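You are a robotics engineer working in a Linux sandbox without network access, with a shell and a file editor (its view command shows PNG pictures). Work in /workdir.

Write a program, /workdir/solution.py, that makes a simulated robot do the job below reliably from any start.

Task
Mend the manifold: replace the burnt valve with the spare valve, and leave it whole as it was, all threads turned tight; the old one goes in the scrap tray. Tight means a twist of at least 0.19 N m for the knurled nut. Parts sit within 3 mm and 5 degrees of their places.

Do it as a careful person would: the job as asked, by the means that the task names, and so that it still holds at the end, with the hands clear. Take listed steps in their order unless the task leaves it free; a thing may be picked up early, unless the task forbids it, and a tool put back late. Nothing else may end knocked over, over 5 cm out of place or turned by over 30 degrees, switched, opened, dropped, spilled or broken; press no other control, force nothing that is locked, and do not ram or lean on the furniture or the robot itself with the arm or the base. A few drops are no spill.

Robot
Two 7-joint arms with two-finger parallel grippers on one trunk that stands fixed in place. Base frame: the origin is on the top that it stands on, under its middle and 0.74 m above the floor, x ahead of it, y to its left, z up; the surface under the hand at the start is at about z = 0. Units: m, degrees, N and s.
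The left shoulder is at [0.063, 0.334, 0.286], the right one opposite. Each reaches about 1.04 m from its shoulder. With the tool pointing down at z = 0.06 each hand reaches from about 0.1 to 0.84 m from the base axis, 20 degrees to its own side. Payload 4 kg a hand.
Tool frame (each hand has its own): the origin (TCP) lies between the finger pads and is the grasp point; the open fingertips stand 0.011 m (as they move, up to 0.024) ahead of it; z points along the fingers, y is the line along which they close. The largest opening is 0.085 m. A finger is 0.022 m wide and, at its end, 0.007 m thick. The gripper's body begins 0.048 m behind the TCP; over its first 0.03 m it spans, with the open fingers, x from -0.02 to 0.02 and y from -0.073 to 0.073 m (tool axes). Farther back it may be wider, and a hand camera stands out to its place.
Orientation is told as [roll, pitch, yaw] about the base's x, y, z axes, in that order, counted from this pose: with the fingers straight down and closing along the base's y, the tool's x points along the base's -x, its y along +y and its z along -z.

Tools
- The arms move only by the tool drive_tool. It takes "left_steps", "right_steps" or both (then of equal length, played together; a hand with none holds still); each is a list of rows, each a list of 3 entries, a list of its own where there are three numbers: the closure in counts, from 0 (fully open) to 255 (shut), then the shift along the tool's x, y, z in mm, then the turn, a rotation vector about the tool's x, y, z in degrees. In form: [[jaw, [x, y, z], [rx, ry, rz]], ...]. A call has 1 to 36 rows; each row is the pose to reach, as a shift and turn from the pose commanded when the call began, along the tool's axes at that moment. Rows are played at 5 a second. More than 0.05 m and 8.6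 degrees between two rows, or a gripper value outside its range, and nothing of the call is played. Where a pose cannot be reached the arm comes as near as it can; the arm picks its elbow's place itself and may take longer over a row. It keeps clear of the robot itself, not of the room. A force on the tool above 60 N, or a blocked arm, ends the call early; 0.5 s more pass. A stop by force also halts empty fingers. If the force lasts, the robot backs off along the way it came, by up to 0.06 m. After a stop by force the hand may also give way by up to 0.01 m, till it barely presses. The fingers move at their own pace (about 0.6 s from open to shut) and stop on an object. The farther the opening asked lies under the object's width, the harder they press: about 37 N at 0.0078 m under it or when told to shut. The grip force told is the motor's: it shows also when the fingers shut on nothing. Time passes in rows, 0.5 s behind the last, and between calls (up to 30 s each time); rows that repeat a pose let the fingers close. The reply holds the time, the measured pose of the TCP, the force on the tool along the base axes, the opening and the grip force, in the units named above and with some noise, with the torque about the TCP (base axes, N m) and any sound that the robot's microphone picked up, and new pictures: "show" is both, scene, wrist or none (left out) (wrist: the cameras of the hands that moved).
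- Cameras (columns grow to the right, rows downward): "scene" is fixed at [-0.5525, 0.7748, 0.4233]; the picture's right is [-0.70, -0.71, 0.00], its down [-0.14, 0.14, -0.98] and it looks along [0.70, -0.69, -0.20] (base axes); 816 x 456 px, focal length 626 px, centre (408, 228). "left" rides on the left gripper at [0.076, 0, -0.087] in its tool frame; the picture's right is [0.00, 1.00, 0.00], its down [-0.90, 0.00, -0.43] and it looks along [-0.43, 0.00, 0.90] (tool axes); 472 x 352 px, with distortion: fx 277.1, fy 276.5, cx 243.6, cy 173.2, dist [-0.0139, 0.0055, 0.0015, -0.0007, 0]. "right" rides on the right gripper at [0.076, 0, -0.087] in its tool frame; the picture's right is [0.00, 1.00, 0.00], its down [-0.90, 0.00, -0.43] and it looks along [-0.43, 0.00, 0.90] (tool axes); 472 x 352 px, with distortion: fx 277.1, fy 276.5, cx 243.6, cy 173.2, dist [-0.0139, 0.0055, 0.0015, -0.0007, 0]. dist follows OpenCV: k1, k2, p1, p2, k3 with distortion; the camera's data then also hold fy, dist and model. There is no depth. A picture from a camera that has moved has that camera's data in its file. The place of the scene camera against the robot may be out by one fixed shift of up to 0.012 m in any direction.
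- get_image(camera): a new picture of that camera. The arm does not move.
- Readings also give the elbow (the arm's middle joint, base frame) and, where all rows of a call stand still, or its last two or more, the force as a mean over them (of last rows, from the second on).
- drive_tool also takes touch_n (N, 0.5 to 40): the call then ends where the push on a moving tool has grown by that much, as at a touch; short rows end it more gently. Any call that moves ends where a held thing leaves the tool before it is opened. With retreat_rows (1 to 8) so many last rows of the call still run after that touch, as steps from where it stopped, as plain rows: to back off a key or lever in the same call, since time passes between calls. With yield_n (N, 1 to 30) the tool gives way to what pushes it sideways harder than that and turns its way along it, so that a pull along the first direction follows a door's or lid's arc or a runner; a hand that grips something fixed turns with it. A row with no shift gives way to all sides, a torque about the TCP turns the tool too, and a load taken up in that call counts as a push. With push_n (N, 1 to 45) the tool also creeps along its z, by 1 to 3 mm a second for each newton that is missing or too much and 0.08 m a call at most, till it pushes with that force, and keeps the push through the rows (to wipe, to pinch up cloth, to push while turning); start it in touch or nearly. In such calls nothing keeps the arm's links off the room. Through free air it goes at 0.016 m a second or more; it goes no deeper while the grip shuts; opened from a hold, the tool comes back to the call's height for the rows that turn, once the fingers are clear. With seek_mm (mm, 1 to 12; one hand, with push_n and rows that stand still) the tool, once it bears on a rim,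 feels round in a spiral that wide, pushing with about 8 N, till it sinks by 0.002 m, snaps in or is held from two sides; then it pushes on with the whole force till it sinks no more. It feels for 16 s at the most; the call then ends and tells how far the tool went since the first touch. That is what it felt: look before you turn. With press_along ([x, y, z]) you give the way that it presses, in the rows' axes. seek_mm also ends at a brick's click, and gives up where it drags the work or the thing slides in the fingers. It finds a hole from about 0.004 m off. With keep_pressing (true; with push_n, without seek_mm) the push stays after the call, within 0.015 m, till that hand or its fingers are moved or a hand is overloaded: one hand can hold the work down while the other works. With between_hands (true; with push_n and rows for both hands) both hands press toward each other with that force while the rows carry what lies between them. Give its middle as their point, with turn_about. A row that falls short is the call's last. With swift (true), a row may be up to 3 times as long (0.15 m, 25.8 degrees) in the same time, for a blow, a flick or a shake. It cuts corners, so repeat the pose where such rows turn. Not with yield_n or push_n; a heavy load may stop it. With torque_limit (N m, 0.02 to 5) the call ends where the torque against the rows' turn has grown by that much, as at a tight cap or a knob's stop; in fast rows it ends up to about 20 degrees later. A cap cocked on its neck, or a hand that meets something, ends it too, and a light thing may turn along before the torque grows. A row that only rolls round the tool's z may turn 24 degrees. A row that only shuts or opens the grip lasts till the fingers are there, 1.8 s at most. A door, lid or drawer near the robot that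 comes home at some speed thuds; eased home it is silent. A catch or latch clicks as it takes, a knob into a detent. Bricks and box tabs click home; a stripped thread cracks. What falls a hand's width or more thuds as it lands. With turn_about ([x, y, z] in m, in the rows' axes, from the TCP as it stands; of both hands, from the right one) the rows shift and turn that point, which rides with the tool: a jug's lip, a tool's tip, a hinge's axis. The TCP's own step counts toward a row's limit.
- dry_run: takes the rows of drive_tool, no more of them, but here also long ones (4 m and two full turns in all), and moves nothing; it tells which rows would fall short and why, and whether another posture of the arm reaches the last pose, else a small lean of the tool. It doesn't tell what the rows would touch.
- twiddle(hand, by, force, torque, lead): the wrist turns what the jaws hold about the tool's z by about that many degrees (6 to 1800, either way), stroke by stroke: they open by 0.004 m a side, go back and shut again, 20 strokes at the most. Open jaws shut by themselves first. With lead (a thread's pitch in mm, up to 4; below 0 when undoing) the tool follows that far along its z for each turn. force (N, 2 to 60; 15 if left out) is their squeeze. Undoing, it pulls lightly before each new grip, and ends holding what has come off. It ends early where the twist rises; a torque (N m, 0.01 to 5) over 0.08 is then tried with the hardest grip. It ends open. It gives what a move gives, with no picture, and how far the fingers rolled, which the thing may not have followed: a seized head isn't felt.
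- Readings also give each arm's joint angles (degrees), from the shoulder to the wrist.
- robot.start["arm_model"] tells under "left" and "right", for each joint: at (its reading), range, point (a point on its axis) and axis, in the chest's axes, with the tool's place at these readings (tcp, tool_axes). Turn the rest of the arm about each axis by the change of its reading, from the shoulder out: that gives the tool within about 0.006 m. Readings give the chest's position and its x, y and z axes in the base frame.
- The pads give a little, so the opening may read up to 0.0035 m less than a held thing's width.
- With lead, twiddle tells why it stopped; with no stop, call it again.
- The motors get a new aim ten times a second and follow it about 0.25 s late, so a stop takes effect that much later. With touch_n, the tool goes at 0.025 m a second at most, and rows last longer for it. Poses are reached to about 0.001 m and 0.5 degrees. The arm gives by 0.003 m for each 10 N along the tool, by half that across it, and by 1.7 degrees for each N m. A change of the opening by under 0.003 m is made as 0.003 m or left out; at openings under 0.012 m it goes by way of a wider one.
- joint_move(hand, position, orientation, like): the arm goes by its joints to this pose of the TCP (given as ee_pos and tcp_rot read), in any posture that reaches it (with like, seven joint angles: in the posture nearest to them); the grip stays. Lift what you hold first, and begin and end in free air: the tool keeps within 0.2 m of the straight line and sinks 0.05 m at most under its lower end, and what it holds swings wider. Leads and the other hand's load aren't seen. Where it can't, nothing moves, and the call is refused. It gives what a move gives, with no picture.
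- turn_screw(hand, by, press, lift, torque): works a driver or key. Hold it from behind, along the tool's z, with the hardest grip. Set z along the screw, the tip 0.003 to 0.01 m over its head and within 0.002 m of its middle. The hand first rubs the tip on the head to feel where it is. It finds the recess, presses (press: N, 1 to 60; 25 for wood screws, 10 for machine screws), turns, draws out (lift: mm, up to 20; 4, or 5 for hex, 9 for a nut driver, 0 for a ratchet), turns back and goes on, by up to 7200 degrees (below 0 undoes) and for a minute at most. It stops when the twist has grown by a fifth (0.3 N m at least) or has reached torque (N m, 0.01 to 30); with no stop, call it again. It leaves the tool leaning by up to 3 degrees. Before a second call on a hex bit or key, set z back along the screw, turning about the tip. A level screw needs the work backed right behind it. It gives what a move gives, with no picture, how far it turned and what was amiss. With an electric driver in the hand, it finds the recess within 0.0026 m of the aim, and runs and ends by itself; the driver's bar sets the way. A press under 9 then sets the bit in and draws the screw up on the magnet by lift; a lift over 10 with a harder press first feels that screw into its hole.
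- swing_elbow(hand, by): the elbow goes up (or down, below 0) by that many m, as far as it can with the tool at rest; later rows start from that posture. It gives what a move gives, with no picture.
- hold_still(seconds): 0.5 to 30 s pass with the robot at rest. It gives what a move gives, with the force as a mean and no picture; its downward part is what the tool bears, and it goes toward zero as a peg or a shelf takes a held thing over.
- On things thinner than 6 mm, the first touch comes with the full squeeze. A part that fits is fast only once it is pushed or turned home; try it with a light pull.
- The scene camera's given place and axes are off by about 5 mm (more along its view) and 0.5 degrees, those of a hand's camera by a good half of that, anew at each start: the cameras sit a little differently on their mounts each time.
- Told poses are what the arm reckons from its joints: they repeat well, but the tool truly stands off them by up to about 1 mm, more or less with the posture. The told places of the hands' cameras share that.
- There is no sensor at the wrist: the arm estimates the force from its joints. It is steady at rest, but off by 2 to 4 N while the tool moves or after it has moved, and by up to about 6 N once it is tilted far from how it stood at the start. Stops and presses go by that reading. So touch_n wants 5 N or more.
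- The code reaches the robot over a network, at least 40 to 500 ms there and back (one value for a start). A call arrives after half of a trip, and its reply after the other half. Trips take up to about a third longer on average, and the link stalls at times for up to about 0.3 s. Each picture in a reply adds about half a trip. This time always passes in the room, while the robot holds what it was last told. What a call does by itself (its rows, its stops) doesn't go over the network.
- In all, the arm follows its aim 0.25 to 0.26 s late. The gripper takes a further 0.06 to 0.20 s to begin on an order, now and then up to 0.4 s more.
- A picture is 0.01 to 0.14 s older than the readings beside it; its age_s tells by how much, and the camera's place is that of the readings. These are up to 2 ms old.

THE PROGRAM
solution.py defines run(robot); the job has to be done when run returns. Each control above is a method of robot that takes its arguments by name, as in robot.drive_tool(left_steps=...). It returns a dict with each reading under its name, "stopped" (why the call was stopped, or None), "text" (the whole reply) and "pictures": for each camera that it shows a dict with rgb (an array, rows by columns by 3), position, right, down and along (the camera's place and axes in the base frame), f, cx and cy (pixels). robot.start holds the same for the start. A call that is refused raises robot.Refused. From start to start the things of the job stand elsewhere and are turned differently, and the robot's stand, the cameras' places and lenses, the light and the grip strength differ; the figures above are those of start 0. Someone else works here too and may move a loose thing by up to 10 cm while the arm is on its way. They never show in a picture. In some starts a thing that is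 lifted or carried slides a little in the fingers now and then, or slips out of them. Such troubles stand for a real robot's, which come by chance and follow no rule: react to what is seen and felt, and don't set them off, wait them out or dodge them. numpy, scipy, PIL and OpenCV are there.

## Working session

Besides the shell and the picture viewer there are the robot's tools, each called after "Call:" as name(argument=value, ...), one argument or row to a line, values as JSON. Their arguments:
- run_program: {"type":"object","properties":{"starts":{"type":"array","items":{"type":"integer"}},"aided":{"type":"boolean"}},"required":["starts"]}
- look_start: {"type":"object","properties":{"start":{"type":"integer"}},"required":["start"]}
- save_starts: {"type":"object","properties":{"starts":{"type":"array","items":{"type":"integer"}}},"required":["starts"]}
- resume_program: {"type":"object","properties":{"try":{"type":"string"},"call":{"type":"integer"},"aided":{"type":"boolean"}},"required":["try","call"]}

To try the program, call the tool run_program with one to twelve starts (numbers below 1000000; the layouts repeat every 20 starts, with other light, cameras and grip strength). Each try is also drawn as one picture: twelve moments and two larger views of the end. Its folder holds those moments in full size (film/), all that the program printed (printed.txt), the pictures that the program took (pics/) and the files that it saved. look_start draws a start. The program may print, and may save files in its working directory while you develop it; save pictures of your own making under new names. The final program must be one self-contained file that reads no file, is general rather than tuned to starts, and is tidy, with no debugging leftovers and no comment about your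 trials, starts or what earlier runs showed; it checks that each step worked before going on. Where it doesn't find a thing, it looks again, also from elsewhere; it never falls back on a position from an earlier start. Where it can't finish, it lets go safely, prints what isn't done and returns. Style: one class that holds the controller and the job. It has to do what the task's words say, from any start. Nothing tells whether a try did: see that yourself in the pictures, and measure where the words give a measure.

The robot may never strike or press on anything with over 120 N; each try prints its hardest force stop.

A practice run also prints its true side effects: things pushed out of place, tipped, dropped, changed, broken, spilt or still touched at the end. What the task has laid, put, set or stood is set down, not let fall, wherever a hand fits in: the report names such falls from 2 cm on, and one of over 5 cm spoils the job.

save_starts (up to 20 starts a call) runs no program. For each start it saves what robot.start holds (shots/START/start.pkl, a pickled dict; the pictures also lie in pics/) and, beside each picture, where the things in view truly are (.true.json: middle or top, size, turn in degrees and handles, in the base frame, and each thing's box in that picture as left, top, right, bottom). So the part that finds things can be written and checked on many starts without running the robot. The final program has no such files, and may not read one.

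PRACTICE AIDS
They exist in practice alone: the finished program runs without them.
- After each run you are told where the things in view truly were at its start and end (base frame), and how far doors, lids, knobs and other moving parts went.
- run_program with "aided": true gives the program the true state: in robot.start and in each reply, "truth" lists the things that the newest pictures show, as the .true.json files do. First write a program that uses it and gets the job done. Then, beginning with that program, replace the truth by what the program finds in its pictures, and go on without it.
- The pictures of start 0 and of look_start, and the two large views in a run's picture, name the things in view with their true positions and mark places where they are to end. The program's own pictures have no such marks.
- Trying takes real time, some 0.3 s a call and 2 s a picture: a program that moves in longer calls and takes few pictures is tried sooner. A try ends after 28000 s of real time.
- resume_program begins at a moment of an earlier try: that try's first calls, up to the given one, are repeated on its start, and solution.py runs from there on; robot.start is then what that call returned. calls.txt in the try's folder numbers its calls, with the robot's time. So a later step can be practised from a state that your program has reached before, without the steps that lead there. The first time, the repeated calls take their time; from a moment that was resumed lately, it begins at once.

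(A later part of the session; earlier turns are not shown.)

View /workdir/runs/026_start103/film.png

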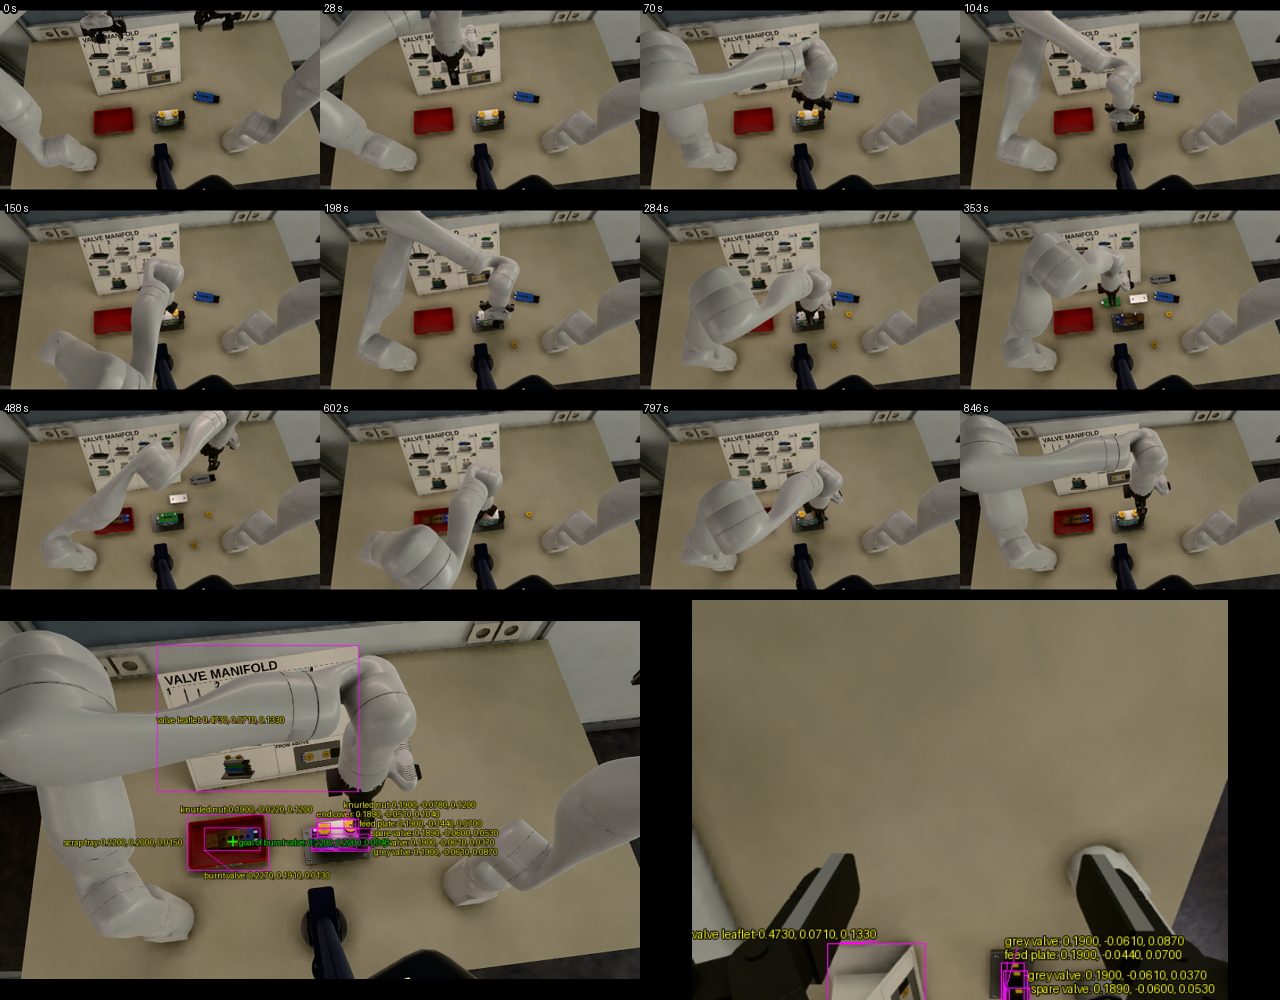

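Call:
run_program(
  starts=[110,111,112,113,114,115,116,117,118,119],
)

```text
start 110: the program ran to its end; ended at 848 s after 335 calls; force stops 0; side effects: none; picture: runs/027_start110/film.png
truly, at the start (base frame, m): grey valve middle [0.24, -0.16, 0.037], turned -90.0 degrees; spare valve middle [0.304, -0.355, 0.009], turned 105.0 degrees; feed plate middle [0.24, -0.144, 0.07], turned -90.0 degrees; grey valve middle [0.24, -0.161, 0.087], turned -90.0 degrees; end cover middle [0.24, -0.15, 0.104], turned -90.0 degrees; knurled nut middle [0.24, -0.122, 0.12], turned -90.0 degrees; knurled nut middle [0.24, -0.178, 0.12], turned -90.0 degrees; burnt valve middle [0.24, -0.16, 0.053], turned -90.0 degrees; valve leaflet middle [0.602, -0.208, 0.133], turned -101.0 degrees
truly, at the end (base frame, m): grey valve middle [0.24, -0.161, 0.037], turned -90.0 degrees; spare valve middle [0.24, -0.161, 0.053], turned -90.0 degrees; feed plate middle [0.24, -0.144, 0.07], turned -90.0 degrees; grey valve middle [0.24, -0.161, 0.087], turned -90.0 degrees; end cover middle [0.24, -0.151, 0.104], turned -90.0 degrees; knurled nut middle [0.24, -0.122, 0.12], turned -122.0 degrees; knurled nut middle [0.24, -0.178, 0.12], turned 144.0 degrees; burnt valve middle [0.271, 0.098, 0.013], turned -90.0 degrees; scrap tray top [0.27, 0.1, 0.004], turned -90.0 degrees; scrap tray middle [0.27, 0.1, 0.015], turned -90.0 degrees; valve leaflet middle [0.602, -0.208, 0.133], turned -101.0 degrees
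The manifold is mended.

start 111: the program ran to its end; ended at 812 s after 343 calls; force stops 0; side effects: none; picture: runs/027_start111/film.png
truly, at the start (base frame, m): grey valve middle [0.24, -0.11, 0.037], turned -90.0 degrees; spare valve middle [0.48, -0.254, 0.009], turned 158.0 degrees; feed plate middle [0.24, -0.094, 0.07], turned -90.0 degrees; grey valve middle [0.24, -0.111, 0.087], turned -90.0 degrees; end cover middle [0.24, -0.1, 0.104], turned -90.0 degrees; knurled nut middle [0.24, -0.072, 0.12], turned -90.0 degrees; knurled nut middle [0.24, -0.128, 0.12], turned -90.0 degrees; burnt valve middle [0.24, -0.11, 0.053], turned -90.0 degrees; scrap tray top [0.27, 0.15, 0.004], turned -90.0 degrees; valve leaflet middle [0.583, 0.04, 0.133], turned -86.0 degrees; scrap tray middle [0.27, 0.15, 0.015], turned -90.0 degrees
truly, at the end (base frame, m): grey valve middle [0.24, -0.111, 0.037], turned -90.0 degrees; spare valve middle [0.241, -0.111, 0.053], turned -90.0 degrees; feed plate middle [0.24, -0.095, 0.07], turned -90.0 degrees; grey valve middle [0.241, -0.11, 0.087], turned -90.0 degrees; end cover middle [0.241, -0.1, 0.104], turned -90.0 degrees; knurled nut middle [0.24, -0.072, 0.12], turned -118.0 degrees; knurled nut middle [0.24, -0.128, 0.12], turned -124.0 degrees; burnt valve middle [0.271, 0.15, 0.013], turned -90.0 degrees; scrap tray top [0.27, 0.15, 0.004], turned -90.0 degrees; scrap tray middle [0.27, 0.15, 0.015], turned -90.0 degrees; valve leaflet middle [0.583, 0.04, 0.133], turned -86.0 degrees
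The manifold is mended.

start 112: the program ran to its end; ended at 865 s after 360 calls; force stops 0; side effects: none; picture: runs/027_start112/film.png
truly, at the start (base frame, m): grey valve middle [0.24, -0.161, 0.037], turned -90.0 degrees; spare valve middle [0.253, -0.308, 0.009], turned 42.0 degrees; feed plate middle [0.24, -0.144, 0.07], turned -90.0 degrees; grey valve middle [0.24, -0.161, 0.087], turned -90.0 degrees; end cover middle [0.24, -0.15, 0.104], turned -90.0 degrees; knurled nut middle [0.24, -0.122, 0.12], turned -90.0 degrees; knurled nut middle [0.24, -0.178, 0.12], turned -90.0 degrees; burnt valve middle [0.24, -0.161, 0.053], turned -90.0 degrees; scrap tray top [0.27, 0.1, 0.004], turned -90.0 degrees; valve leaflet middle [0.573, 0.03, 0.133], turned -88.0 degrees; scrap tray middle [0.27, 0.1, 0.015], turned -90.0 degrees
truly, at the end (base frame, m): grey valve middle [0.24, -0.161, 0.037], turned -90.0 degrees; spare valve middle [0.24, -0.161, 0.053], turned -90.0 degrees; feed plate middle [0.241, -0.144, 0.07], turned -90.0 degrees; grey valve middle [0.24, -0.161, 0.087], turned -90.0 degrees; end cover middle [0.24, -0.151, 0.104], turned -90.0 degrees; knurled nut middle [0.24, -0.122, 0.12], turned -118.0 degrees; knurled nut middle [0.24, -0.178, 0.12], turned -174.0 degrees; burnt valve middle [0.272, 0.099, 0.013], turned 90.0 degrees; scrap tray top [0.27, 0.1, 0.004], turned -90.0 degrees; scrap tray middle [0.27, 0.1, 0.015], turned -90.0 degrees; valve leaflet middle [0.573, 0.03, 0.133], turned -88.0 degrees
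Setback: the spare valve slipped out of the fingers.
Setback: the second nut slipped out of the fingers.
The manifold is mended.

start 113: the program ran to its end; ended at 911 s after 345 calls; force stops 0; side effects: none; picture: runs/027_start113/film.png
truly, at the start (base frame, m): grey valve middle [0.24, -0.061, 0.037], turned -90.0 degrees; spare valve middle [0.092, -0.169, 0.009], turned 18.0 degrees; feed plate middle [0.24, -0.044, 0.07], turned -90.0 degrees; grey valve middle [0.24, -0.061, 0.087], turned -90.0 degrees; end cover middle [0.24, -0.05, 0.104], turned -90.0 degrees; knurled nut middle [0.24, -0.022, 0.12], turned -90.0 degrees; knurled nut middle [0.24, -0.078, 0.12], turned -90.0 degrees; burnt valve middle [0.24, -0.061, 0.053], turned -90.0 degrees; scrap tray top [0.27, 0.2, 0.004], turned -90.0 degrees; valve leaflet middle [0.549, 0.056, 0.133], turned -91.0 degrees; scrap tray middle [0.27, 0.2, 0.015], turned -90.0 degrees
truly, at the end (base frame, m): grey valve middle [0.24, -0.061, 0.037], turned -90.0 degrees; spare valve middle [0.24, -0.061, 0.053], turned -90.0 degrees; feed plate middle [0.24, -0.045, 0.07], turned -90.0 degrees; grey valve middle [0.24, -0.061, 0.087], turned -90.0 degrees; end cover middle [0.24, -0.051, 0.104], turned -90.0 degrees; knurled nut middle [0.24, -0.022, 0.12], turned 115.0 degrees; knurled nut middle [0.24, -0.078, 0.12], turned -122.0 degrees; burnt valve middle [0.27, 0.198, 0.013], turned 90.0 degrees; scrap tray top [0.27, 0.2, 0.004], turned -90.0 degrees; valve leaflet middle [0.549, 0.056, 0.133], turned -91.0 degrees; scrap tray middle [0.27, 0.2, 0.015], turned -90.0 degrees
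The manifold is mended.

start 114: the program ran to its end; ended at 840 s after 338 calls; force stops 0; side effects: none; picture: runs/027_start114/film.png
truly, at the start (base frame, m): grey valve middle [0.24, -0.161, 0.037], turned -90.0 degrees; spare valve middle [0.205, -0.295, 0.009], turned -149.0 degrees; feed plate middle [0.24, -0.144, 0.07], turned -90.0 degrees; grey valve middle [0.24, -0.161, 0.087], turned -90.0 degrees; end cover middle [0.24, -0.15, 0.104], turned -90.0 degrees; knurled nut middle [0.24, -0.122, 0.12], turned -90.0 degrees; knurled nut middle [0.24, -0.178, 0.12], turned -90.0 degrees; burnt valve middle [0.24, -0.161, 0.053], turned -90.0 degrees; scrap tray top [0.27, 0.1, 0.004], turned -90.0 degrees; valve leaflet middle [0.6, -0.012, 0.133], turned -105.0 degrees; scrap tray middle [0.27, 0.1, 0.015], turned -90.0 degrees
truly, at the end (base frame, m): grey valve middle [0.24, -0.161, 0.037], turned -90.0 degrees; spare valve middle [0.24, -0.161, 0.053], turned -90.0 degrees; feed plate middle [0.24, -0.145, 0.07], turned -90.0 degrees; grey valve middle [0.24, -0.161, 0.087], turned -90.0 degrees; end cover middle [0.24, -0.151, 0.104], turned -90.0 degrees; knurled nut middle [0.24, -0.122, 0.12], turned -120.0 degrees; knurled nut middle [0.24, -0.178, 0.12], turned 113.0 degrees; burnt valve middle [0.269, 0.099, 0.013], turned -90.0 degrees; scrap tray top [0.27, 0.1, 0.004], turned -90.0 degrees; scrap tray middle [0.27, 0.1, 0.015], turned -90.0 degrees; valve leaflet middle [0.6, -0.012, 0.133], turned -105.0 degrees
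The manifold is mended.

start 115: the program ran to its end; ended at 915 s after 368 calls; force stops 0; side effects: none; picture: runs/027_start115/film.png
truly, at the start (base frame, m): grey valve middle [0.19, -0.161, 0.037], turned -90.0 degrees; spare valve middle [0.306, -0.323, 0.009], turned -135.0 degrees; feed plate middle [0.19, -0.144, 0.07], turned -90.0 degrees; grey valve middle [0.19, -0.161, 0.087], turned -90.0 degrees; end cover middle [0.19, -0.15, 0.104], turned -90.0 degrees; knurled nut middle [0.19, -0.122, 0.12], turned -90.0 degrees; knurled nut middle [0.19, -0.178, 0.12], turned -90.0 degrees; burnt valve middle [0.19, -0.161, 0.053], turned -90.0 degrees; scrap tray top [0.22, 0.1, 0.004], turned -90.0 degrees; valve leaflet middle [0.562, -0.159, 0.133], turned -86.0 degrees; scrap tray middle [0.22, 0.1, 0.015], turned -90.0 degrees
truly, at the end (base frame, m): grey valve middle [0.19, -0.161, 0.037], turned -90.0 degrees; spare valve middle [0.19, -0.161, 0.053], turned -90.0 degrees; feed plate middle [0.19, -0.145, 0.07], turned -90.0 degrees; grey valve middle [0.19, -0.161, 0.087], turned -90.0 degrees; end cover middle [0.189, -0.151, 0.104], turned -90.0 degrees; knurled nut middle [0.19, -0.122, 0.12], turned -7.0 degrees; knurled nut middle [0.19, -0.178, 0.12], turned 110.0 degrees; burnt valve middle [0.22, 0.099, 0.013], turned -90.0 degrees; scrap tray top [0.22, 0.1, 0.004], turned -90.0 degrees; scrap tray middle [0.22, 0.1, 0.015], turned -90.0 degrees; valve leaflet middle [0.562, -0.159, 0.133], turned -86.0 degrees
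Setback: the first nut slipped out of the fingers.
The manifold is mended.

start 116: the program ran to its end; ended at 842 s after 333 calls; force stops 0; side effects: none; picture: runs/027_start116/film.png
truly, at the start (base frame, m): grey valve middle [0.24, -0.061, 0.037], turned -90.0 degrees; spare valve middle [0.163, -0.295, 0.009], turned -70.0 degrees; feed plate middle [0.24, -0.044, 0.07], turned -90.0 degrees; grey valve middle [0.24, -0.061, 0.087], turned -90.0 degrees; end cover middle [0.24, -0.05, 0.104], turned -90.0 degrees; knurled nut middle [0.24, -0.022, 0.12], turned -90.0 degrees; knurled nut middle [0.24, -0.078, 0.12], turned -90.0 degrees; burnt valve middle [0.24, -0.061, 0.053], turned -90.0 degrees; scrap tray top [0.27, 0.2, 0.004], turned -90.0 degrees; valve leaflet middle [0.625, -0.102, 0.133], turned -81.0 degrees; scrap tray middle [0.27, 0.2, 0.015], turned -90.0 degrees
truly, at the end (base frame, m): grey valve middle [0.24, -0.061, 0.037], turned -90.0 degrees; spare valve middle [0.24, -0.061, 0.053], turned -90.0 degrees; feed plate middle [0.24, -0.045, 0.07], turned -90.0 degrees; grey valve middle [0.24, -0.061, 0.087], turned -90.0 degrees; end cover middle [0.241, -0.051, 0.104], turned -90.0 degrees; knurled nut middle [0.24, -0.022, 0.12], turned -118.0 degrees; knurled nut middle [0.24, -0.078, 0.12], turned -121.0 degrees; burnt valve middle [0.27, 0.199, 0.013], turned 90.0 degrees; scrap tray top [0.27, 0.2, 0.004], turned -90.0 degrees; scrap tray middle [0.27, 0.2, 0.015], turned -90.0 degrees; valve leaflet middle [0.625, -0.102, 0.133], turned -81.0 degrees
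The manifold is mended.

start 117: the program ran to its end; ended at 848 s after 350 calls; force stops 0; side effects: none; picture: runs/027_start117/film.png
truly, at the start (base frame, m): grey valve middle [0.24, 0.039, 0.037], turned -90.0 degrees; spare valve middle [0.156, -0.162, 0.009], turned -15.0 degrees; feed plate middle [0.24, 0.056, 0.07], turned -90.0 degrees; grey valve middle [0.24, 0.039, 0.087], turned -90.0 degrees; end cover middle [0.24, 0.05, 0.104], turned -90.0 degrees; knurled nut middle [0.24, 0.078, 0.12], turned -90.0 degrees; knurled nut middle [0.24, 0.022, 0.12], turned -90.0 degrees; burnt valve middle [0.24, 0.039, 0.053], turned -90.0 degrees; scrap tray top [0.27, 0.3, 0.004], turned -90.0 degrees; valve leaflet middle [0.589, 0.149, 0.133], turned -103.0 degrees; scrap tray middle [0.27, 0.3, 0.015], turned -90.0 degrees
truly, at the end (base frame, m): grey valve middle [0.24, 0.039, 0.037], turned -90.0 degrees; spare valve middle [0.24, 0.039, 0.053], turned -90.0 degrees; feed plate middle [0.24, 0.055, 0.07], turned -90.0 degrees; grey valve middle [0.24, 0.039, 0.087], turned -90.0 degrees; end cover middle [0.24, 0.049, 0.104], turned -90.0 degrees; knurled nut middle [0.24, 0.078, 0.12], turned 102.0 degrees; knurled nut middle [0.24, 0.022, 0.12], turned -125.0 degrees; burnt valve middle [0.277, 0.31, 0.013], turned -90.0 degrees; scrap tray top [0.27, 0.3, 0.004], turned -90.0 degrees; scrap tray middle [0.27, 0.3, 0.015], turned -90.0 degrees; valve leaflet middle [0.589, 0.149, 0.133], turned -103.0 degrees
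The manifold is mended.

start 118: the program ran to its end; ended at 888 s after 345 calls; force stops 0; side effects: none; picture: runs/027_start118/film.png
truly, at the start (base frame, m): grey valve middle [0.24, -0.16, 0.037], turned -90.0 degrees; spare valve middle [0.289, -0.272, 0.009], turned -121.0 degrees; feed plate middle [0.24, -0.144, 0.07], turned -90.0 degrees; grey valve middle [0.24, -0.161, 0.087], turned -90.0 degrees; end cover middle [0.24, -0.15, 0.104], turned -90.0 degrees; knurled nut middle [0.24, -0.122, 0.12], turned -90.0 degrees; knurled nut middle [0.24, -0.178, 0.12], turned -90.0 degrees; burnt valve middle [0.24, -0.16, 0.053], turned -90.0 degrees; scrap tray top [0.27, 0.1, 0.004], turned -90.0 degrees; valve leaflet middle [0.547, -0.038, 0.133], turned -100.0 degrees; scrap tray middle [0.27, 0.1, 0.015], turned -90.0 degrees
truly, at the end (base frame, m): grey valve middle [0.24, -0.161, 0.037], turned -90.0 degrees; spare valve middle [0.24, -0.161, 0.053], turned -90.0 degrees; feed plate middle [0.24, -0.144, 0.07], turned -90.0 degrees; grey valve middle [0.239, -0.161, 0.087], turned -90.0 degrees; end cover middle [0.239, -0.15, 0.104], turned -90.0 degrees; knurled nut middle [0.24, -0.122, 0.12], turned -121.0 degrees; knurled nut middle [0.24, -0.178, 0.12], turned 114.0 degrees; burnt valve middle [0.269, 0.102, 0.013], turned 90.0 degrees; scrap tray top [0.27, 0.1, 0.004], turned -90.0 degrees; valve leaflet middle [0.547, -0.038, 0.133], turned -100.0 degrees; scrap tray middle [0.27, 0.1, 0.015], turned -90.0 degrees
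The manifold is mended.

start 119: the program ran to its end; ended at 789 s after 320 calls; force stops 0; side effects: none; picture: runs/027_start119/film.png
truly, at the start (base frame, m): grey valve middle [0.24, -0.16, 0.037], turned -90.0 degrees; spare valve middle [0.211, -0.301, 0.009], turned -19.0 degrees; feed plate middle [0.24, -0.144, 0.07], turned -90.0 degrees; grey valve middle [0.24, -0.161, 0.087], turned -90.0 degrees; end cover middle [0.24, -0.15, 0.104], turned -90.0 degrees; knurled nut middle [0.24, -0.122, 0.12], turned -90.0 degrees; knurled nut middle [0.24, -0.178, 0.12], turned -90.0 degrees; burnt valve middle [0.24, -0.16, 0.053], turned -90.0 degrees; valve leaflet middle [0.538, -0.219, 0.133], turned -97.0 degrees; scrap tray middle [0.27, 0.1, 0.015], turned -90.0 degrees
truly, at the end (base frame, m): grey valve middle [0.24, -0.161, 0.037], turned -90.0 degrees; spare valve middle [0.24, -0.161, 0.053], turned -90.0 degrees; feed plate middle [0.24, -0.145, 0.07], turned -90.0 degrees; grey valve middle [0.24, -0.161, 0.087], turned -90.0 degrees; end cover middle [0.239, -0.151, 0.104], turned -90.0 degrees; knurled nut middle [0.24, -0.122, 0.12], turned -90.0 degrees; knurled nut middle [0.24, -0.178, 0.12], turned 114.0 degrees; burnt valve middle [0.269, 0.097, 0.013], turned -90.0 degrees; scrap tray top [0.27, 0.1, 0.004], turned -90.0 degrees; valve leaflet middle [0.538, -0.219, 0.133], turned -97.0 degrees; scrap tray middle [0.27, 0.1, 0.015], turned -90.0 degrees
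The manifold is mended.
```

Call:
run_program(
  starts=[120,121,122,123,124,125,126,127,128,129,130,131],
)

```text
start 120: the program ran to its end; ended at 973 s after 414 calls; force stops 0; side effects: none; picture: runs/028_start120/film.png
truly, at the start (base frame, m): grey valve middle [0.24, -0.161, 0.037], turned -90.0 degrees; spare valve middle [0.219, -0.52, 0.009], turned -152.0 degrees; feed plate middle [0.24, -0.144, 0.07], turned -90.0 degrees; grey valve middle [0.24, -0.161, 0.087], turned -90.0 degrees; end cover middle [0.24, -0.15, 0.104], turned -90.0 degrees; knurled nut middle [0.24, -0.122, 0.12], turned -90.0 degrees; knurled nut middle [0.24, -0.178, 0.12], turned -90.0 degrees; burnt valve middle [0.24, -0.161, 0.053], turned -90.0 degrees; scrap tray top [0.27, 0.1, 0.004], turned -90.0 degrees; valve leaflet middle [0.561, 0.025, 0.133], turned -97.0 degrees; scrap tray middle [0.27, 0.1, 0.015], turned -90.0 degrees
truly, at the end (base frame, m): grey valve middle [0.24, -0.161, 0.037], turned -90.0 degrees; spare valve middle [0.24, -0.161, 0.053], turned -90.0 degrees; feed plate middle [0.24, -0.145, 0.07], turned -90.0 degrees; grey valve middle [0.24, -0.161, 0.087], turned -90.0 degrees; end cover middle [0.24, -0.151, 0.104], turned -90.0 degrees; knurled nut middle [0.24, -0.122, 0.12], turned -118.0 degrees; knurled nut middle [0.24, -0.178, 0.12], turned 62.0 degrees; burnt valve middle [0.268, 0.101, 0.013], turned -90.0 degrees; scrap tray top [0.27, 0.1, 0.004], turned -90.0 degrees; scrap tray middle [0.27, 0.1, 0.015], turned -90.0 degrees; valve leaflet middle [0.561, 0.025, 0.133], turned -97.0 degrees
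Setback: the end cover slipped out of the fingers.
Setback: the second nut slipped out of the fingers.
The manifold is mended.

start 121: the program ran to its end; ended at 933 s after 332 calls; force stops 0; side effects: none; picture: runs/028_start121/film.png
truly, at the start (base frame, m): grey valve middle [0.24, -0.061, 0.037], turned -90.0 degrees; spare valve middle [0.233, -0.268, 0.009], turned 7.0 degrees; feed plate middle [0.24, -0.044, 0.07], turned -90.0 degrees; grey valve middle [0.24, -0.061, 0.087], turned -90.0 degrees; end cover middle [0.24, -0.05, 0.104], turned -90.0 degrees; knurled nut middle [0.24, -0.022, 0.12], turned -90.0 degrees; knurled nut middle [0.24, -0.078, 0.12], turned -90.0 degrees; burnt valve middle [0.24, -0.061, 0.053], turned -90.0 degrees; scrap tray top [0.27, 0.2, 0.004], turned -90.0 degrees; valve leaflet middle [0.586, -0.107, 0.133], turned -81.0 degrees; scrap tray middle [0.27, 0.2, 0.015], turned -90.0 degrees
truly, at the end (base frame, m): grey valve middle [0.24, -0.061, 0.037], turned -90.0 degrees; spare valve middle [0.24, -0.061, 0.053], turned -90.0 degrees; feed plate middle [0.24, -0.045, 0.07], turned -90.0 degrees; grey valve middle [0.24, -0.061, 0.087], turned -90.0 degrees; end cover middle [0.239, -0.051, 0.104], turned -90.0 degrees; knurled nut middle [0.24, -0.022, 0.12], turned 119.0 degrees; knurled nut middle [0.24, -0.078, 0.12], turned -121.0 degrees; burnt valve middle [0.27, 0.2, 0.013], turned -90.0 degrees; scrap tray top [0.27, 0.2, 0.004], turned -90.0 degrees; scrap tray middle [0.27, 0.2, 0.015], turned -90.0 degrees; valve leaflet middle [0.586, -0.107, 0.133], turned -81.0 degrees
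Setback: the spare valve slipped out of the fingers.
The manifold is mended.

start 122: the program ran to its end; ended at 981 s after 438 calls; force stops 0; side effects: none; picture: runs/028_start122/film.png
truly, at the start (base frame, m): grey valve middle [0.24, -0.16, 0.037], turned -90.0 degrees; spare valve middle [0.224, -0.343, 0.009], turned -28.0 degrees; feed plate middle [0.24, -0.144, 0.07], turned -90.0 degrees; grey valve middle [0.24, -0.161, 0.087], turned -90.0 degrees; end cover middle [0.24, -0.15, 0.104], turned -90.0 degrees; knurled nut middle [0.24, -0.122, 0.12], turned -90.0 degrees; knurled nut middle [0.24, -0.178, 0.12], turned -90.0 degrees; burnt valve middle [0.24, -0.16, 0.053], turned -90.0 degrees; valve leaflet middle [0.533, -0.007, 0.133], turned -91.0 degrees; scrap tray middle [0.27, 0.1, 0.015], turned -90.0 degrees
truly, at the end (base frame, m): grey valve middle [0.24, -0.161, 0.037], turned -90.0 degrees; spare valve middle [0.241, -0.161, 0.053], turned -90.0 degrees; feed plate middle [0.24, -0.145, 0.07], turned -90.0 degrees; grey valve middle [0.24, -0.161, 0.087], turned -90.0 degrees; end cover middle [0.24, -0.151, 0.104], turned -90.0 degrees; knurled nut middle [0.24, -0.122, 0.12], turned 33.0 degrees; knurled nut middle [0.24, -0.178, 0.12], turned 114.0 degrees; burnt valve middle [0.271, 0.098, 0.013], turned -90.0 degrees; scrap tray top [0.27, 0.1, 0.004], turned -90.0 degrees; scrap tray middle [0.27, 0.1, 0.015], turned -90.0 degrees; valve leaflet middle [0.533, -0.007, 0.133], turned -91.0 degrees
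Setback: the first nut slipped out of the fingers.
Setback: the fingers did not close on the first nut.
The manifold is mended.

start 123: the program ran to its end; ended at 918 s after 331 calls; force stops 0; side effects: none; picture: runs/028_start123/film.png
truly, at the start (base frame, m): grey valve middle [0.19, -0.06, 0.037], turned -90.0 degrees; spare valve middle [0.288, -0.257, 0.009], turned -108.0 degrees; feed plate middle [0.19, -0.044, 0.07], turned -90.0 degrees; grey valve middle [0.19, -0.061, 0.087], turned -90.0 degrees; end cover middle [0.19, -0.05, 0.104], turned -90.0 degrees; knurled nut middle [0.19, -0.022, 0.12], turned -90.0 degrees; knurled nut middle [0.19, -0.078, 0.12], turned -90.0 degrees; burnt valve middle [0.19, -0.06, 0.053], turned -90.0 degrees; scrap tray top [0.22, 0.2, 0.004], turned -90.0 degrees; valve leaflet middle [0.473, 0.071, 0.133], turned -86.0 degrees; scrap tray middle [0.22, 0.2, 0.015], turned -90.0 degrees
truly, at the end (base frame, m): grey valve middle [0.19, -0.061, 0.037], turned -90.0 degrees; spare valve middle [0.19, -0.061, 0.053], turned -90.0 degrees; feed plate middle [0.19, -0.045, 0.07], turned -90.0 degrees; grey valve middle [0.19, -0.061, 0.087], turned -90.0 degrees; end cover middle [0.19, -0.05, 0.104], turned -90.0 degrees; knurled nut middle [0.19, -0.022, 0.12], turned 118.0 degrees; knurled nut middle [0.19, -0.078, 0.12], turned 114.0 degrees; burnt valve middle [0.228, 0.188, 0.013], turned 90.0 degrees; scrap tray top [0.22, 0.2, 0.004], turned -90.0 degrees; valve leaflet middle [0.473, 0.071, 0.133], turned -86.0 degrees; scrap tray middle [0.22, 0.2, 0.015], turned -90.0 degrees
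The manifold is mended.

start 124: the program ran to its end; ended at 1793 s after 792 calls; force stops 0; side effects: none; picture: runs/028_start124/film.png
truly, at the start (base frame, m): grey valve middle [0.24, -0.061, 0.037], turned -90.0 degrees; spare valve middle [0.185, -0.271, 0.009], turned 85.0 degrees; feed plate middle [0.24, -0.044, 0.07], turned -90.0 degrees; grey valve middle [0.24, -0.061, 0.087], turned -90.0 degrees; end cover middle [0.24, -0.05, 0.104], turned -90.0 degrees; knurled nut middle [0.24, -0.022, 0.12], turned -90.0 degrees; knurled nut middle [0.24, -0.078, 0.12], turned -90.0 degrees; burnt valve middle [0.24, -0.061, 0.053], turned -90.0 degrees; scrap tray top [0.27, 0.2, 0.004], turned -90.0 degrees; valve leaflet middle [0.55, -0.107, 0.133], turned -90.0 degrees; scrap tray middle [0.27, 0.2, 0.015], turned -90.0 degrees
truly, at the end (base frame, m): grey valve middle [0.24, -0.061, 0.037], turned -90.0 degrees; spare valve middle [0.239, -0.06, 0.053], turned -90.0 degrees; feed plate middle [0.239, -0.044, 0.07], turned -90.0 degrees; grey valve middle [0.24, -0.061, 0.087], turned -90.0 degrees; end cover middle [0.239, -0.051, 0.104], turned -90.0 degrees; knurled nut middle [0.24, -0.022, 0.12], turned -116.0 degrees; knurled nut middle [0.24, -0.078, 0.12], turned 137.0 degrees; burnt valve middle [0.269, 0.199, 0.013], turned -90.0 degrees; scrap tray top [0.27, 0.2, 0.004], turned -90.0 degrees; valve leaflet middle [0.55, -0.107, 0.133], turned -90.0 degrees; scrap tray middle [0.27, 0.2, 0.015], turned -90.0 degrees
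Setback: the second nut slipped out of the fingers.
Setback: the second nut slipped out of the fingers.
Setback: the second nut could not be gripped squarely.
Setback: the second nut could not be gripped squarely.
Setback: the second nut slipped out of the fingers.
The manifold is mended.

start 125: the program ran to its end; ended at 818 s after 328 calls; force stops 0; side effects: none; picture: runs/028_start125/film.png
truly, at the start (base frame, m): grey valve middle [0.24, -0.06, 0.037], turned -90.0 degrees; spare valve middle [0.123, -0.183, 0.009], turned 129.0 degrees; feed plate middle [0.24, -0.044, 0.07], turned -90.0 degrees; grey valve middle [0.24, -0.061, 0.087], turned -90.0 degrees; end cover middle [0.24, -0.05, 0.104], turned -90.0 degrees; knurled nut middle [0.24, -0.022, 0.12], turned -90.0 degrees; knurled nut middle [0.24, -0.078, 0.12], turned -90.0 degrees; burnt valve middle [0.24, -0.06, 0.053], turned -90.0 degrees; scrap tray top [0.27, 0.2, 0.004], turned -90.0 degrees; valve leaflet middle [0.498, 0.048, 0.133], turned -72.0 degrees; scrap tray middle [0.27, 0.2, 0.015], turned -90.0 degrees
truly, at the end (base frame, m): grey valve middle [0.24, -0.061, 0.037], turned -90.0 degrees; spare valve middle [0.241, -0.061, 0.053], turned -90.0 degrees; feed plate middle [0.24, -0.045, 0.07], turned -90.0 degrees; grey valve middle [0.24, -0.061, 0.087], turned -90.0 degrees; end cover middle [0.24, -0.05, 0.104], turned -90.0 degrees; knurled nut middle [0.24, -0.022, 0.12], turned -117.0 degrees; knurled nut middle [0.24, -0.078, 0.12], turned -121.0 degrees; burnt valve middle [0.269, 0.199, 0.013], turned 91.0 degrees; scrap tray top [0.27, 0.2, 0.004], turned -90.0 degrees; valve leaflet middle [0.498, 0.048, 0.133], turned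 -72.0 degrees; scrap tray middle [0.27, 0.2, 0.015], turned -90.0 degrees
The manifold is mended.

start 126: the program ran to its end; ended at 4689 s after 883 calls; force stops 0; side effects: none; picture: runs/028_start126/film.png
truly, at the start (base frame, m): grey valve middle [0.24, -0.111, 0.037], turned -90.0 degrees; spare valve middle [0.189, -0.26, 0.009], turned 149.0 degrees; feed plate middle [0.24, -0.094, 0.07], turned -90.0 degrees; grey valve middle [0.24, -0.111, 0.087], turned -90.0 degrees; end cover middle [0.24, -0.1, 0.104], turned -90.0 degrees; knurled nut middle [0.24, -0.072, 0.12], turned -90.0 degrees; knurled nut middle [0.24, -0.128, 0.12], turned -90.0 degrees; burnt valve middle [0.24, -0.111, 0.053], turned -90.0 degrees; scrap tray top [0.27, 0.15, 0.004], turned -90.0 degrees; valve leaflet middle [0.505, -0.026, 0.133], turned -73.0 degrees; scrap tray middle [0.27, 0.15, 0.015], turned -90.0 degrees
truly, at the end (base frame, m): grey valve middle [0.24, -0.111, 0.037], turned -90.0 degrees; spare valve middle [0.189, -0.26, 0.009], turned 149.0 degrees; feed plate middle [0.236, -0.094, 0.127], turned -90.0 degrees; grey valve middle [0.344, -0.117, 0.009], turned -90.0 degrees; end cover middle [0.162, 0.011, 0.008], turned -82.0 degrees; knurled nut middle [0.104, -0.129, 0.009], turned 135.0 degrees; knurled nut middle [0.344, -0.274, 0.009], turned 135.0 degrees; burnt valve middle [0.24, -0.111, 0.054], turned -90.0 degrees; scrap tray top [0.27, 0.15, 0.004], turned -90.0 degrees; valve leaflet middle [0.505, -0.026, 0.133], turned -73.0 degrees; scrap tray middle [0.27, 0.15, 0.015], turned -90.0 degrees
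Setback: the end cover slipped out of the fingers.
Setback: the feed plate slipped out of the fingers.
Setback: the burnt valve is not seen on top of the stack.
Setback: the burnt valve was not found.
Setback: the burnt valve was not found.
Setback: the burnt valve lies where no hand can get at it.
Setback: the burnt valve does not lie still.
Setback: the burnt valve does not lie still.
Setback: the burnt valve lies where no hand can get at it.
Setback: the burnt valve lies where no hand can get at it.
Setback: the hand did not get where it was sent.
Not done: scrapping the burnt valve, fitting the spare valve, fitting the feed plate, fitting the grey valve, fitting the end cover, screwing on the first nut, screwing on the second nut.

start 127: the program ran to its end; ended at 799 s after 307 calls; force stops 0; side effects: none; picture: runs/028_start127/film.png
truly, at the start (base frame, m): grey valve middle [0.24, -0.061, 0.037], turned -90.0 degrees; spare valve middle [0.143, -0.213, 0.009], turned 22.0 degrees; feed plate middle [0.24, -0.044, 0.07], turned -90.0 degrees; grey valve middle [0.24, -0.061, 0.087], turned -90.0 degrees; end cover middle [0.24, -0.05, 0.104], turned -90.0 degrees; knurled nut middle [0.24, -0.022, 0.12], turned -90.0 degrees; knurled nut middle [0.24, -0.078, 0.12], turned -90.0 degrees; burnt valve middle [0.24, -0.061, 0.053], turned -90.0 degrees; scrap tray top [0.27, 0.2, 0.004], turned -90.0 degrees; valve leaflet middle [0.575, -0.088, 0.133], turned -85.0 degrees; scrap tray middle [0.27, 0.2, 0.015], turned -90.0 degrees
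truly, at the end (base frame, m): grey valve middle [0.241, -0.06, 0.037], turned -90.0 degrees; spare valve middle [0.24, -0.061, 0.053], turned -90.0 degrees; feed plate middle [0.24, -0.044, 0.07], turned -90.0 degrees; grey valve middle [0.24, -0.061, 0.087], turned -90.0 degrees; end cover middle [0.24, -0.051, 0.104], turned -90.0 degrees; knurled nut middle [0.24, -0.022, 0.12], turned -113.0 degrees; knurled nut middle [0.24, -0.078, 0.12], turned -123.0 degrees; burnt valve middle [0.27, 0.201, 0.013], turned -90.0 degrees; scrap tray top [0.27, 0.2, 0.004], turned -90.0 degrees; valve leaflet middle [0.575, -0.088, 0.133], turned -85.0 degrees; scrap tray middle [0.27, 0.2, 0.015], turned -90.0 degrees
The manifold is mended.

start 128: the program ran to its end; ended at 851 s after 350 calls; force stops 0; side effects: none; picture: runs/028_start128/film.png
truly, at the start (base frame, m): grey valve middle [0.24, -0.16, 0.037], turned -90.0 degrees; spare valve middle [0.243, -0.471, 0.009], turned 86.0 degrees; feed plate middle [0.24, -0.144, 0.07], turned -90.0 degrees; grey valve middle [0.24, -0.161, 0.087], turned -90.0 degrees; end cover middle [0.24, -0.15, 0.104], turned -90.0 degrees; knurled nut middle [0.24, -0.122, 0.12], turned -90.0 degrees; knurled nut middle [0.24, -0.178, 0.12], turned -90.0 degrees; burnt valve middle [0.24, -0.16, 0.053], turned -90.0 degrees; scrap tray top [0.27, 0.1, 0.004], turned -90.0 degrees; valve leaflet middle [0.609, -0.201, 0.133], turned -91.0 degrees; scrap tray middle [0.27, 0.1, 0.015], turned -90.0 degrees
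truly, at the end (base frame, m): grey valve middle [0.24, -0.161, 0.037], turned -90.0 degrees; spare valve middle [0.24, -0.161, 0.053], turned -90.0 degrees; feed plate middle [0.24, -0.145, 0.07], turned -90.0 degrees; grey valve middle [0.24, -0.161, 0.087], turned -90.0 degrees; end cover middle [0.239, -0.151, 0.104], turned -90.0 degrees; knurled nut middle [0.24, -0.122, 0.12], turned -118.0 degrees; knurled nut middle [0.24, -0.178, 0.12], turned 142.0 degrees; burnt valve middle [0.27, 0.097, 0.013], turned -90.0 degrees; scrap tray top [0.27, 0.1, 0.004], turned -90.0 degrees; scrap tray middle [0.27, 0.1, 0.015], turned -90.0 degrees; valve leaflet middle [0.609, -0.201, 0.133], turned -91.0 degrees
The manifold is mended.

start 129: the program ran to its end; ended at 992 s after 397 calls; force stops 0; side effects: none; picture: runs/028_start129/film.png
truly, at the start (base frame, m): grey valve middle [0.19, -0.161, 0.037], turned -90.0 degrees; spare valve middle [0.234, -0.307, 0.009], turned -39.0 degrees; feed plate middle [0.19, -0.144, 0.07], turned -90.0 degrees; grey valve middle [0.19, -0.161, 0.087], turned -90.0 degrees; end cover middle [0.19, -0.15, 0.104], turned -90.0 degrees; knurled nut middle [0.19, -0.122, 0.12], turned -90.0 degrees; knurled nut middle [0.19, -0.178, 0.12], turned -90.0 degrees; burnt valve middle [0.19, -0.161, 0.053], turned -90.0 degrees; scrap tray top [0.22, 0.1, 0.004], turned -90.0 degrees; valve leaflet middle [0.55, -0.141, 0.133], turned -96.0 degrees
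truly, at the end (base frame, m): grey valve middle [0.19, -0.161, 0.037], turned -90.0 degrees; spare valve middle [0.19, -0.161, 0.053], turned -90.0 degrees; feed plate middle [0.19, -0.145, 0.07], turned -90.0 degrees; grey valve middle [0.19, -0.161, 0.087], turned -90.0 degrees; end cover middle [0.189, -0.151, 0.104], turned -90.0 degrees; knurled nut middle [0.19, -0.122, 0.12], turned 115.0 degrees; knurled nut middle [0.19, -0.178, 0.12], turned 74.0 degrees; burnt valve middle [0.221, 0.099, 0.013], turned -90.0 degrees; scrap tray top [0.22, 0.1, 0.004], turned -90.0 degrees; scrap tray middle [0.22, 0.1, 0.015], turned -90.0 degrees; valve leaflet middle [0.55, -0.141, 0.133], turned -96.0 degrees
Setback: the manifold was not found.
Setback: the manifold was not found.
The manifold is mended.

start 130: the program ran to its end; ended at 833 s after 353 calls; force stops 0; side effects: none; picture: runs/028_start130/film.png
truly, at the start (base frame, m): grey valve middle [0.24, -0.161, 0.037], turned -90.0 degrees; spare valve middle [0.304, -0.355, 0.009], turned 105.0 degrees; feed plate middle [0.24, -0.144, 0.07], turned -90.0 degrees; grey valve middle [0.24, -0.161, 0.087], turned -90.0 degrees; end cover middle [0.24, -0.15, 0.104], turned -90.0 degrees; knurled nut middle [0.24, -0.122, 0.12], turned -90.0 degrees; knurled nut middle [0.24, -0.178, 0.12], turned -90.0 degrees; burnt valve middle [0.24, -0.161, 0.053], turned -90.0 degrees; scrap tray top [0.27, 0.1, 0.004], turned -90.0 degrees; valve leaflet middle [0.602, -0.209, 0.133], turned -101.0 degrees; scrap tray middle [0.27, 0.1, 0.015], turned -90.0 degrees
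truly, at the end (base frame, m): grey valve middle [0.24, -0.161, 0.037], turned -90.0 degrees; spare valve middle [0.24, -0.161, 0.053], turned -90.0 degrees; feed plate middle [0.239, -0.145, 0.07], turned -90.0 degrees; grey valve middle [0.24, -0.161, 0.087], turned -90.0 degrees; end cover middle [0.24, -0.151, 0.104], turned -90.0 degrees; knurled nut middle [0.24, -0.122, 0.12], turned 116.0 degrees; knurled nut middle [0.24, -0.178, 0.12], turned 113.0 degrees; burnt valve middle [0.269, 0.098, 0.013], turned -90.0 degrees; scrap tray top [0.27, 0.1, 0.004], turned -90.0 degrees; scrap tray middle [0.27, 0.1, 0.015], turned -90.0 degrees; valve leaflet middle [0.602, -0.209, 0.133], turned -101.0 degrees
The manifold is mended.

start 131: the program ran to its end; ended at 899 s after 338 calls; force stops 0; side effects: none; picture: runs/028_start131/film.png
truly, at the start (base frame, m): grey valve middle [0.24, -0.111, 0.037], turned -90.0 degrees; spare valve middle [0.48, -0.254, 0.009], turned 158.0 degrees; feed plate middle [0.24, -0.094, 0.07], turned -90.0 degrees; grey valve middle [0.24, -0.111, 0.087], turned -90.0 degrees; end cover middle [0.24, -0.1, 0.104], turned -90.0 degrees; knurled nut middle [0.24, -0.072, 0.12], turned -90.0 degrees; knurled nut middle [0.24, -0.128, 0.12], turned -90.0 degrees; burnt valve middle [0.24, -0.111, 0.053], turned -90.0 degrees; scrap tray top [0.27, 0.15, 0.004], turned -90.0 degrees; valve leaflet middle [0.583, 0.039, 0.133], turned -86.0 degrees; scrap tray middle [0.27, 0.15, 0.015], turned -90.0 degrees
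truly, at the end (base frame, m): grey valve middle [0.24, -0.111, 0.037], turned -90.0 degrees; spare valve middle [0.24, -0.111, 0.053], turned -90.0 degrees; feed plate middle [0.241, -0.094, 0.07], turned -90.0 degrees; grey valve middle [0.239, -0.111, 0.087], turned -90.0 degrees; end cover middle [0.24, -0.101, 0.104], turned -90.0 degrees; knurled nut middle [0.24, -0.072, 0.12], turned -117.0 degrees; knurled nut middle [0.24, -0.128, 0.12], turned -124.0 degrees; burnt valve middle [0.27, 0.151, 0.013], turned -90.0 degrees; scrap tray top [0.27, 0.15, 0.004], turned -90.0 degrees; scrap tray middle [0.27, 0.15, 0.015], turned -90.0 degrees; valve leaflet middle [0.583, 0.039, 0.133], turned -86.0 degrees
The manifold is mended.
```

```bash
cd /workdir; ls runs/028_start126/pics | head -60 | tr '\n' ' '; echo; ls runs/028_start126/pics | wc -l; cat mont.py; ls runs/028_start129/pics | head -40 | tr '\n' ' '; cat tw.py | head -40
```

```text
000_left.json 000_left.png 000_right.json 000_right.png 000_scene.json 000_scene.png 006_right.json 006_right.png 008_left.json 008_left.png 012_left.json 012_left.png 016_left.json 016_left.png 021_left.json 021_left.png 028_left.json 028_left.png 030_left.json 030_left.png 033_left.json 033_left.png 035_left.json 035_left.png 038_left.json 038_left.png 040_left.json 040_left.png 066_left.json 066_left.png 072_left.json 072_left.png 078_left.json 078_left.png 100_left.json 100_left.png 106_left.json 106_left.png 111_left.json 111_left.png 114_left.json 114_left.png 119_left.json 119_left.png 123_left.json 123_left.png 126_left.json 126_left.png 130_left.json 130_left.png 134_left.json 134_left.png 140_left.json 140_left.png 143_left.json 143_left.png 147_left.json 147_left.png 151_left.json 151_left.png 
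542
import sys,cv2,numpy as np,os
def mont(ims,out,cols=3,scale=1.0,labels=None):
    t=[]
    for i,im in enumerate(ims):
        if scale!=1: im=cv2.resize(im,None,fx=scale,fy=scale,interpolation=cv2.INTER_CUBIC if scale>1 else cv2.INTER_AREA)
        im=np.ascontiguousarray(im).copy()
        if labels: cv2.putText(im,str(labels[i]),(4,16),0,0.5,(0,255,255),1,cv2.LINE_AA)
        t.append(im)
    H=max(x.shape[0] for x in t);W=max(x.shape[1] for x in t)
    t=[np.pad(x,((0,H-x.shape[0]),(0,W-x.shape[1]),(0,0))) for x in t]
    while len(t)%cols: t.append(t[0]*0)
    cv2.imwrite(out,np.vstack([np.hstack(t[i:i+cols]) for i in range(0,len(t),cols)]))
if __name__=='__main__':
    out,cols,scale=sys.argv[1],int(sys.argv[2]),float(sys.argv[3]); fs=sys.argv[4:]
    mont([cv2.imread(f) for f in fs],out,cols,scale,[os.path.basename(f) for f in fs])
000_left.json 000_left.png 000_right.json 000_right.png 000_scene.json 000_scene.png 005_right.json 005_right.png 006_left.json 006_left.png 011_left.json 011_left.png 016_left.json 016_left.png 021_left.json 021_left.png 025_left.json 025_left.png 029_left.json 029_left.png 036_right.json 036_right.png 040_right.json 040_right.png 047_left.json 047_left.png 050_right.json 050_right.png 054_left.json 054_left.png 058_left.json 058_left.png 063_left.json 063_left.png 068_left.json 068_left.png 073_left.json 073_left.png 077_left.json 077_left.png import pickle,time,sys,os
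from mont import mont
exec(open('final.py').read())
from PIL import Image
class Fake:
    Refused=Exception
    def __init__(s,start): s.start=start
def load(run):
    L=pickle.load(open(f'runs/{run}/calls.pkl','rb'))
    v=ManifoldMender(Fake(L[0][2])); out=[]; k=0
    txt=open(f'runs/{run}/log.txt').read().split('\n')
    after={};cur=0
    for l in txt:
        if l[:1].isdigit(): cur=int(l.split()[0])
        else: after.setdefault(cur,[]).append(l.strip())
    files=sorted((f for f in os.listdir(f'runs/{run}/pics') if f.endswith('png') and not f.startswith('000') and 'scene' not in f),key=lambda f:int(f.split('_')[0]))
    for i,(n,a,r) in enumerate(L):
        if i==0 or isinstance(r,str) or not r.get('pictures'): continue
        for side in [q for q in r['pictures'] if q!='scene']:
            if k>=len(files): break
            f=files[k]; f=f.split('_')[0]+'_'+side+'.png'; k+=1
            r['pictures'][side]['rgb']=np.array(Image.open(f'runs/{run}/pics/{f}').convert('RGB'))
            w=v.make_view(side,r); w.truth=r.get('truth'); w.i=i; w.tags=after.get(i,[]); w.reply=r; w.file=f; out.append(w)
    return v,out
def tpose(t):
    n=t['name']; off={'end cover':0,'feed plate':0.006,'knurled nut':0,'scrap tray':0}.get(n,-0.0105)
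    return pose(t['centre'],t['yaw']+180)@pose((-off,0,-t['size'][2]/2))
PAL=np.uint8([[150,190,210],[160,160,160],[20,20,20],[255,80,0],[0,200,0],[20,70,120],[0,220,255],[0,0,255],[255,0,255],[255,255,255]])
def bright(w): return (255*(w.lens['rgb'][...,::-1]/255.)**0.7).astype(np.uint8)
def draw(v,w,name,T,z=4,pad=12):
    m=v.match_edges(w,v.models[name],T,2); px=v.project(w,placed(T,m.points))
    lo=np.maximum(px.min(0)-pad,0).astype(int); hi=(px.max(0)+pad).astype(int)
    im=bright(w)[lo[1]:hi[1],lo[0]:hi[0]]
    im=cv2.resize(im,None,fx=z,fy=z,interpolation=cv2.INTER_CUBIC)
    for p,t,wt in zip(px,m.targets,m.weights):
        q=lambda a:tuple(np.round((a-lo+0.5)*z-0.5).astype(int).tolist())
        if wt>0.2: cv2.line(im,q(p),q(t),(0,255,0),1)
        cv2.circle(im,q(p),1,(0,0,255),-1)
    return im
def grid(ims,cols,name):
```

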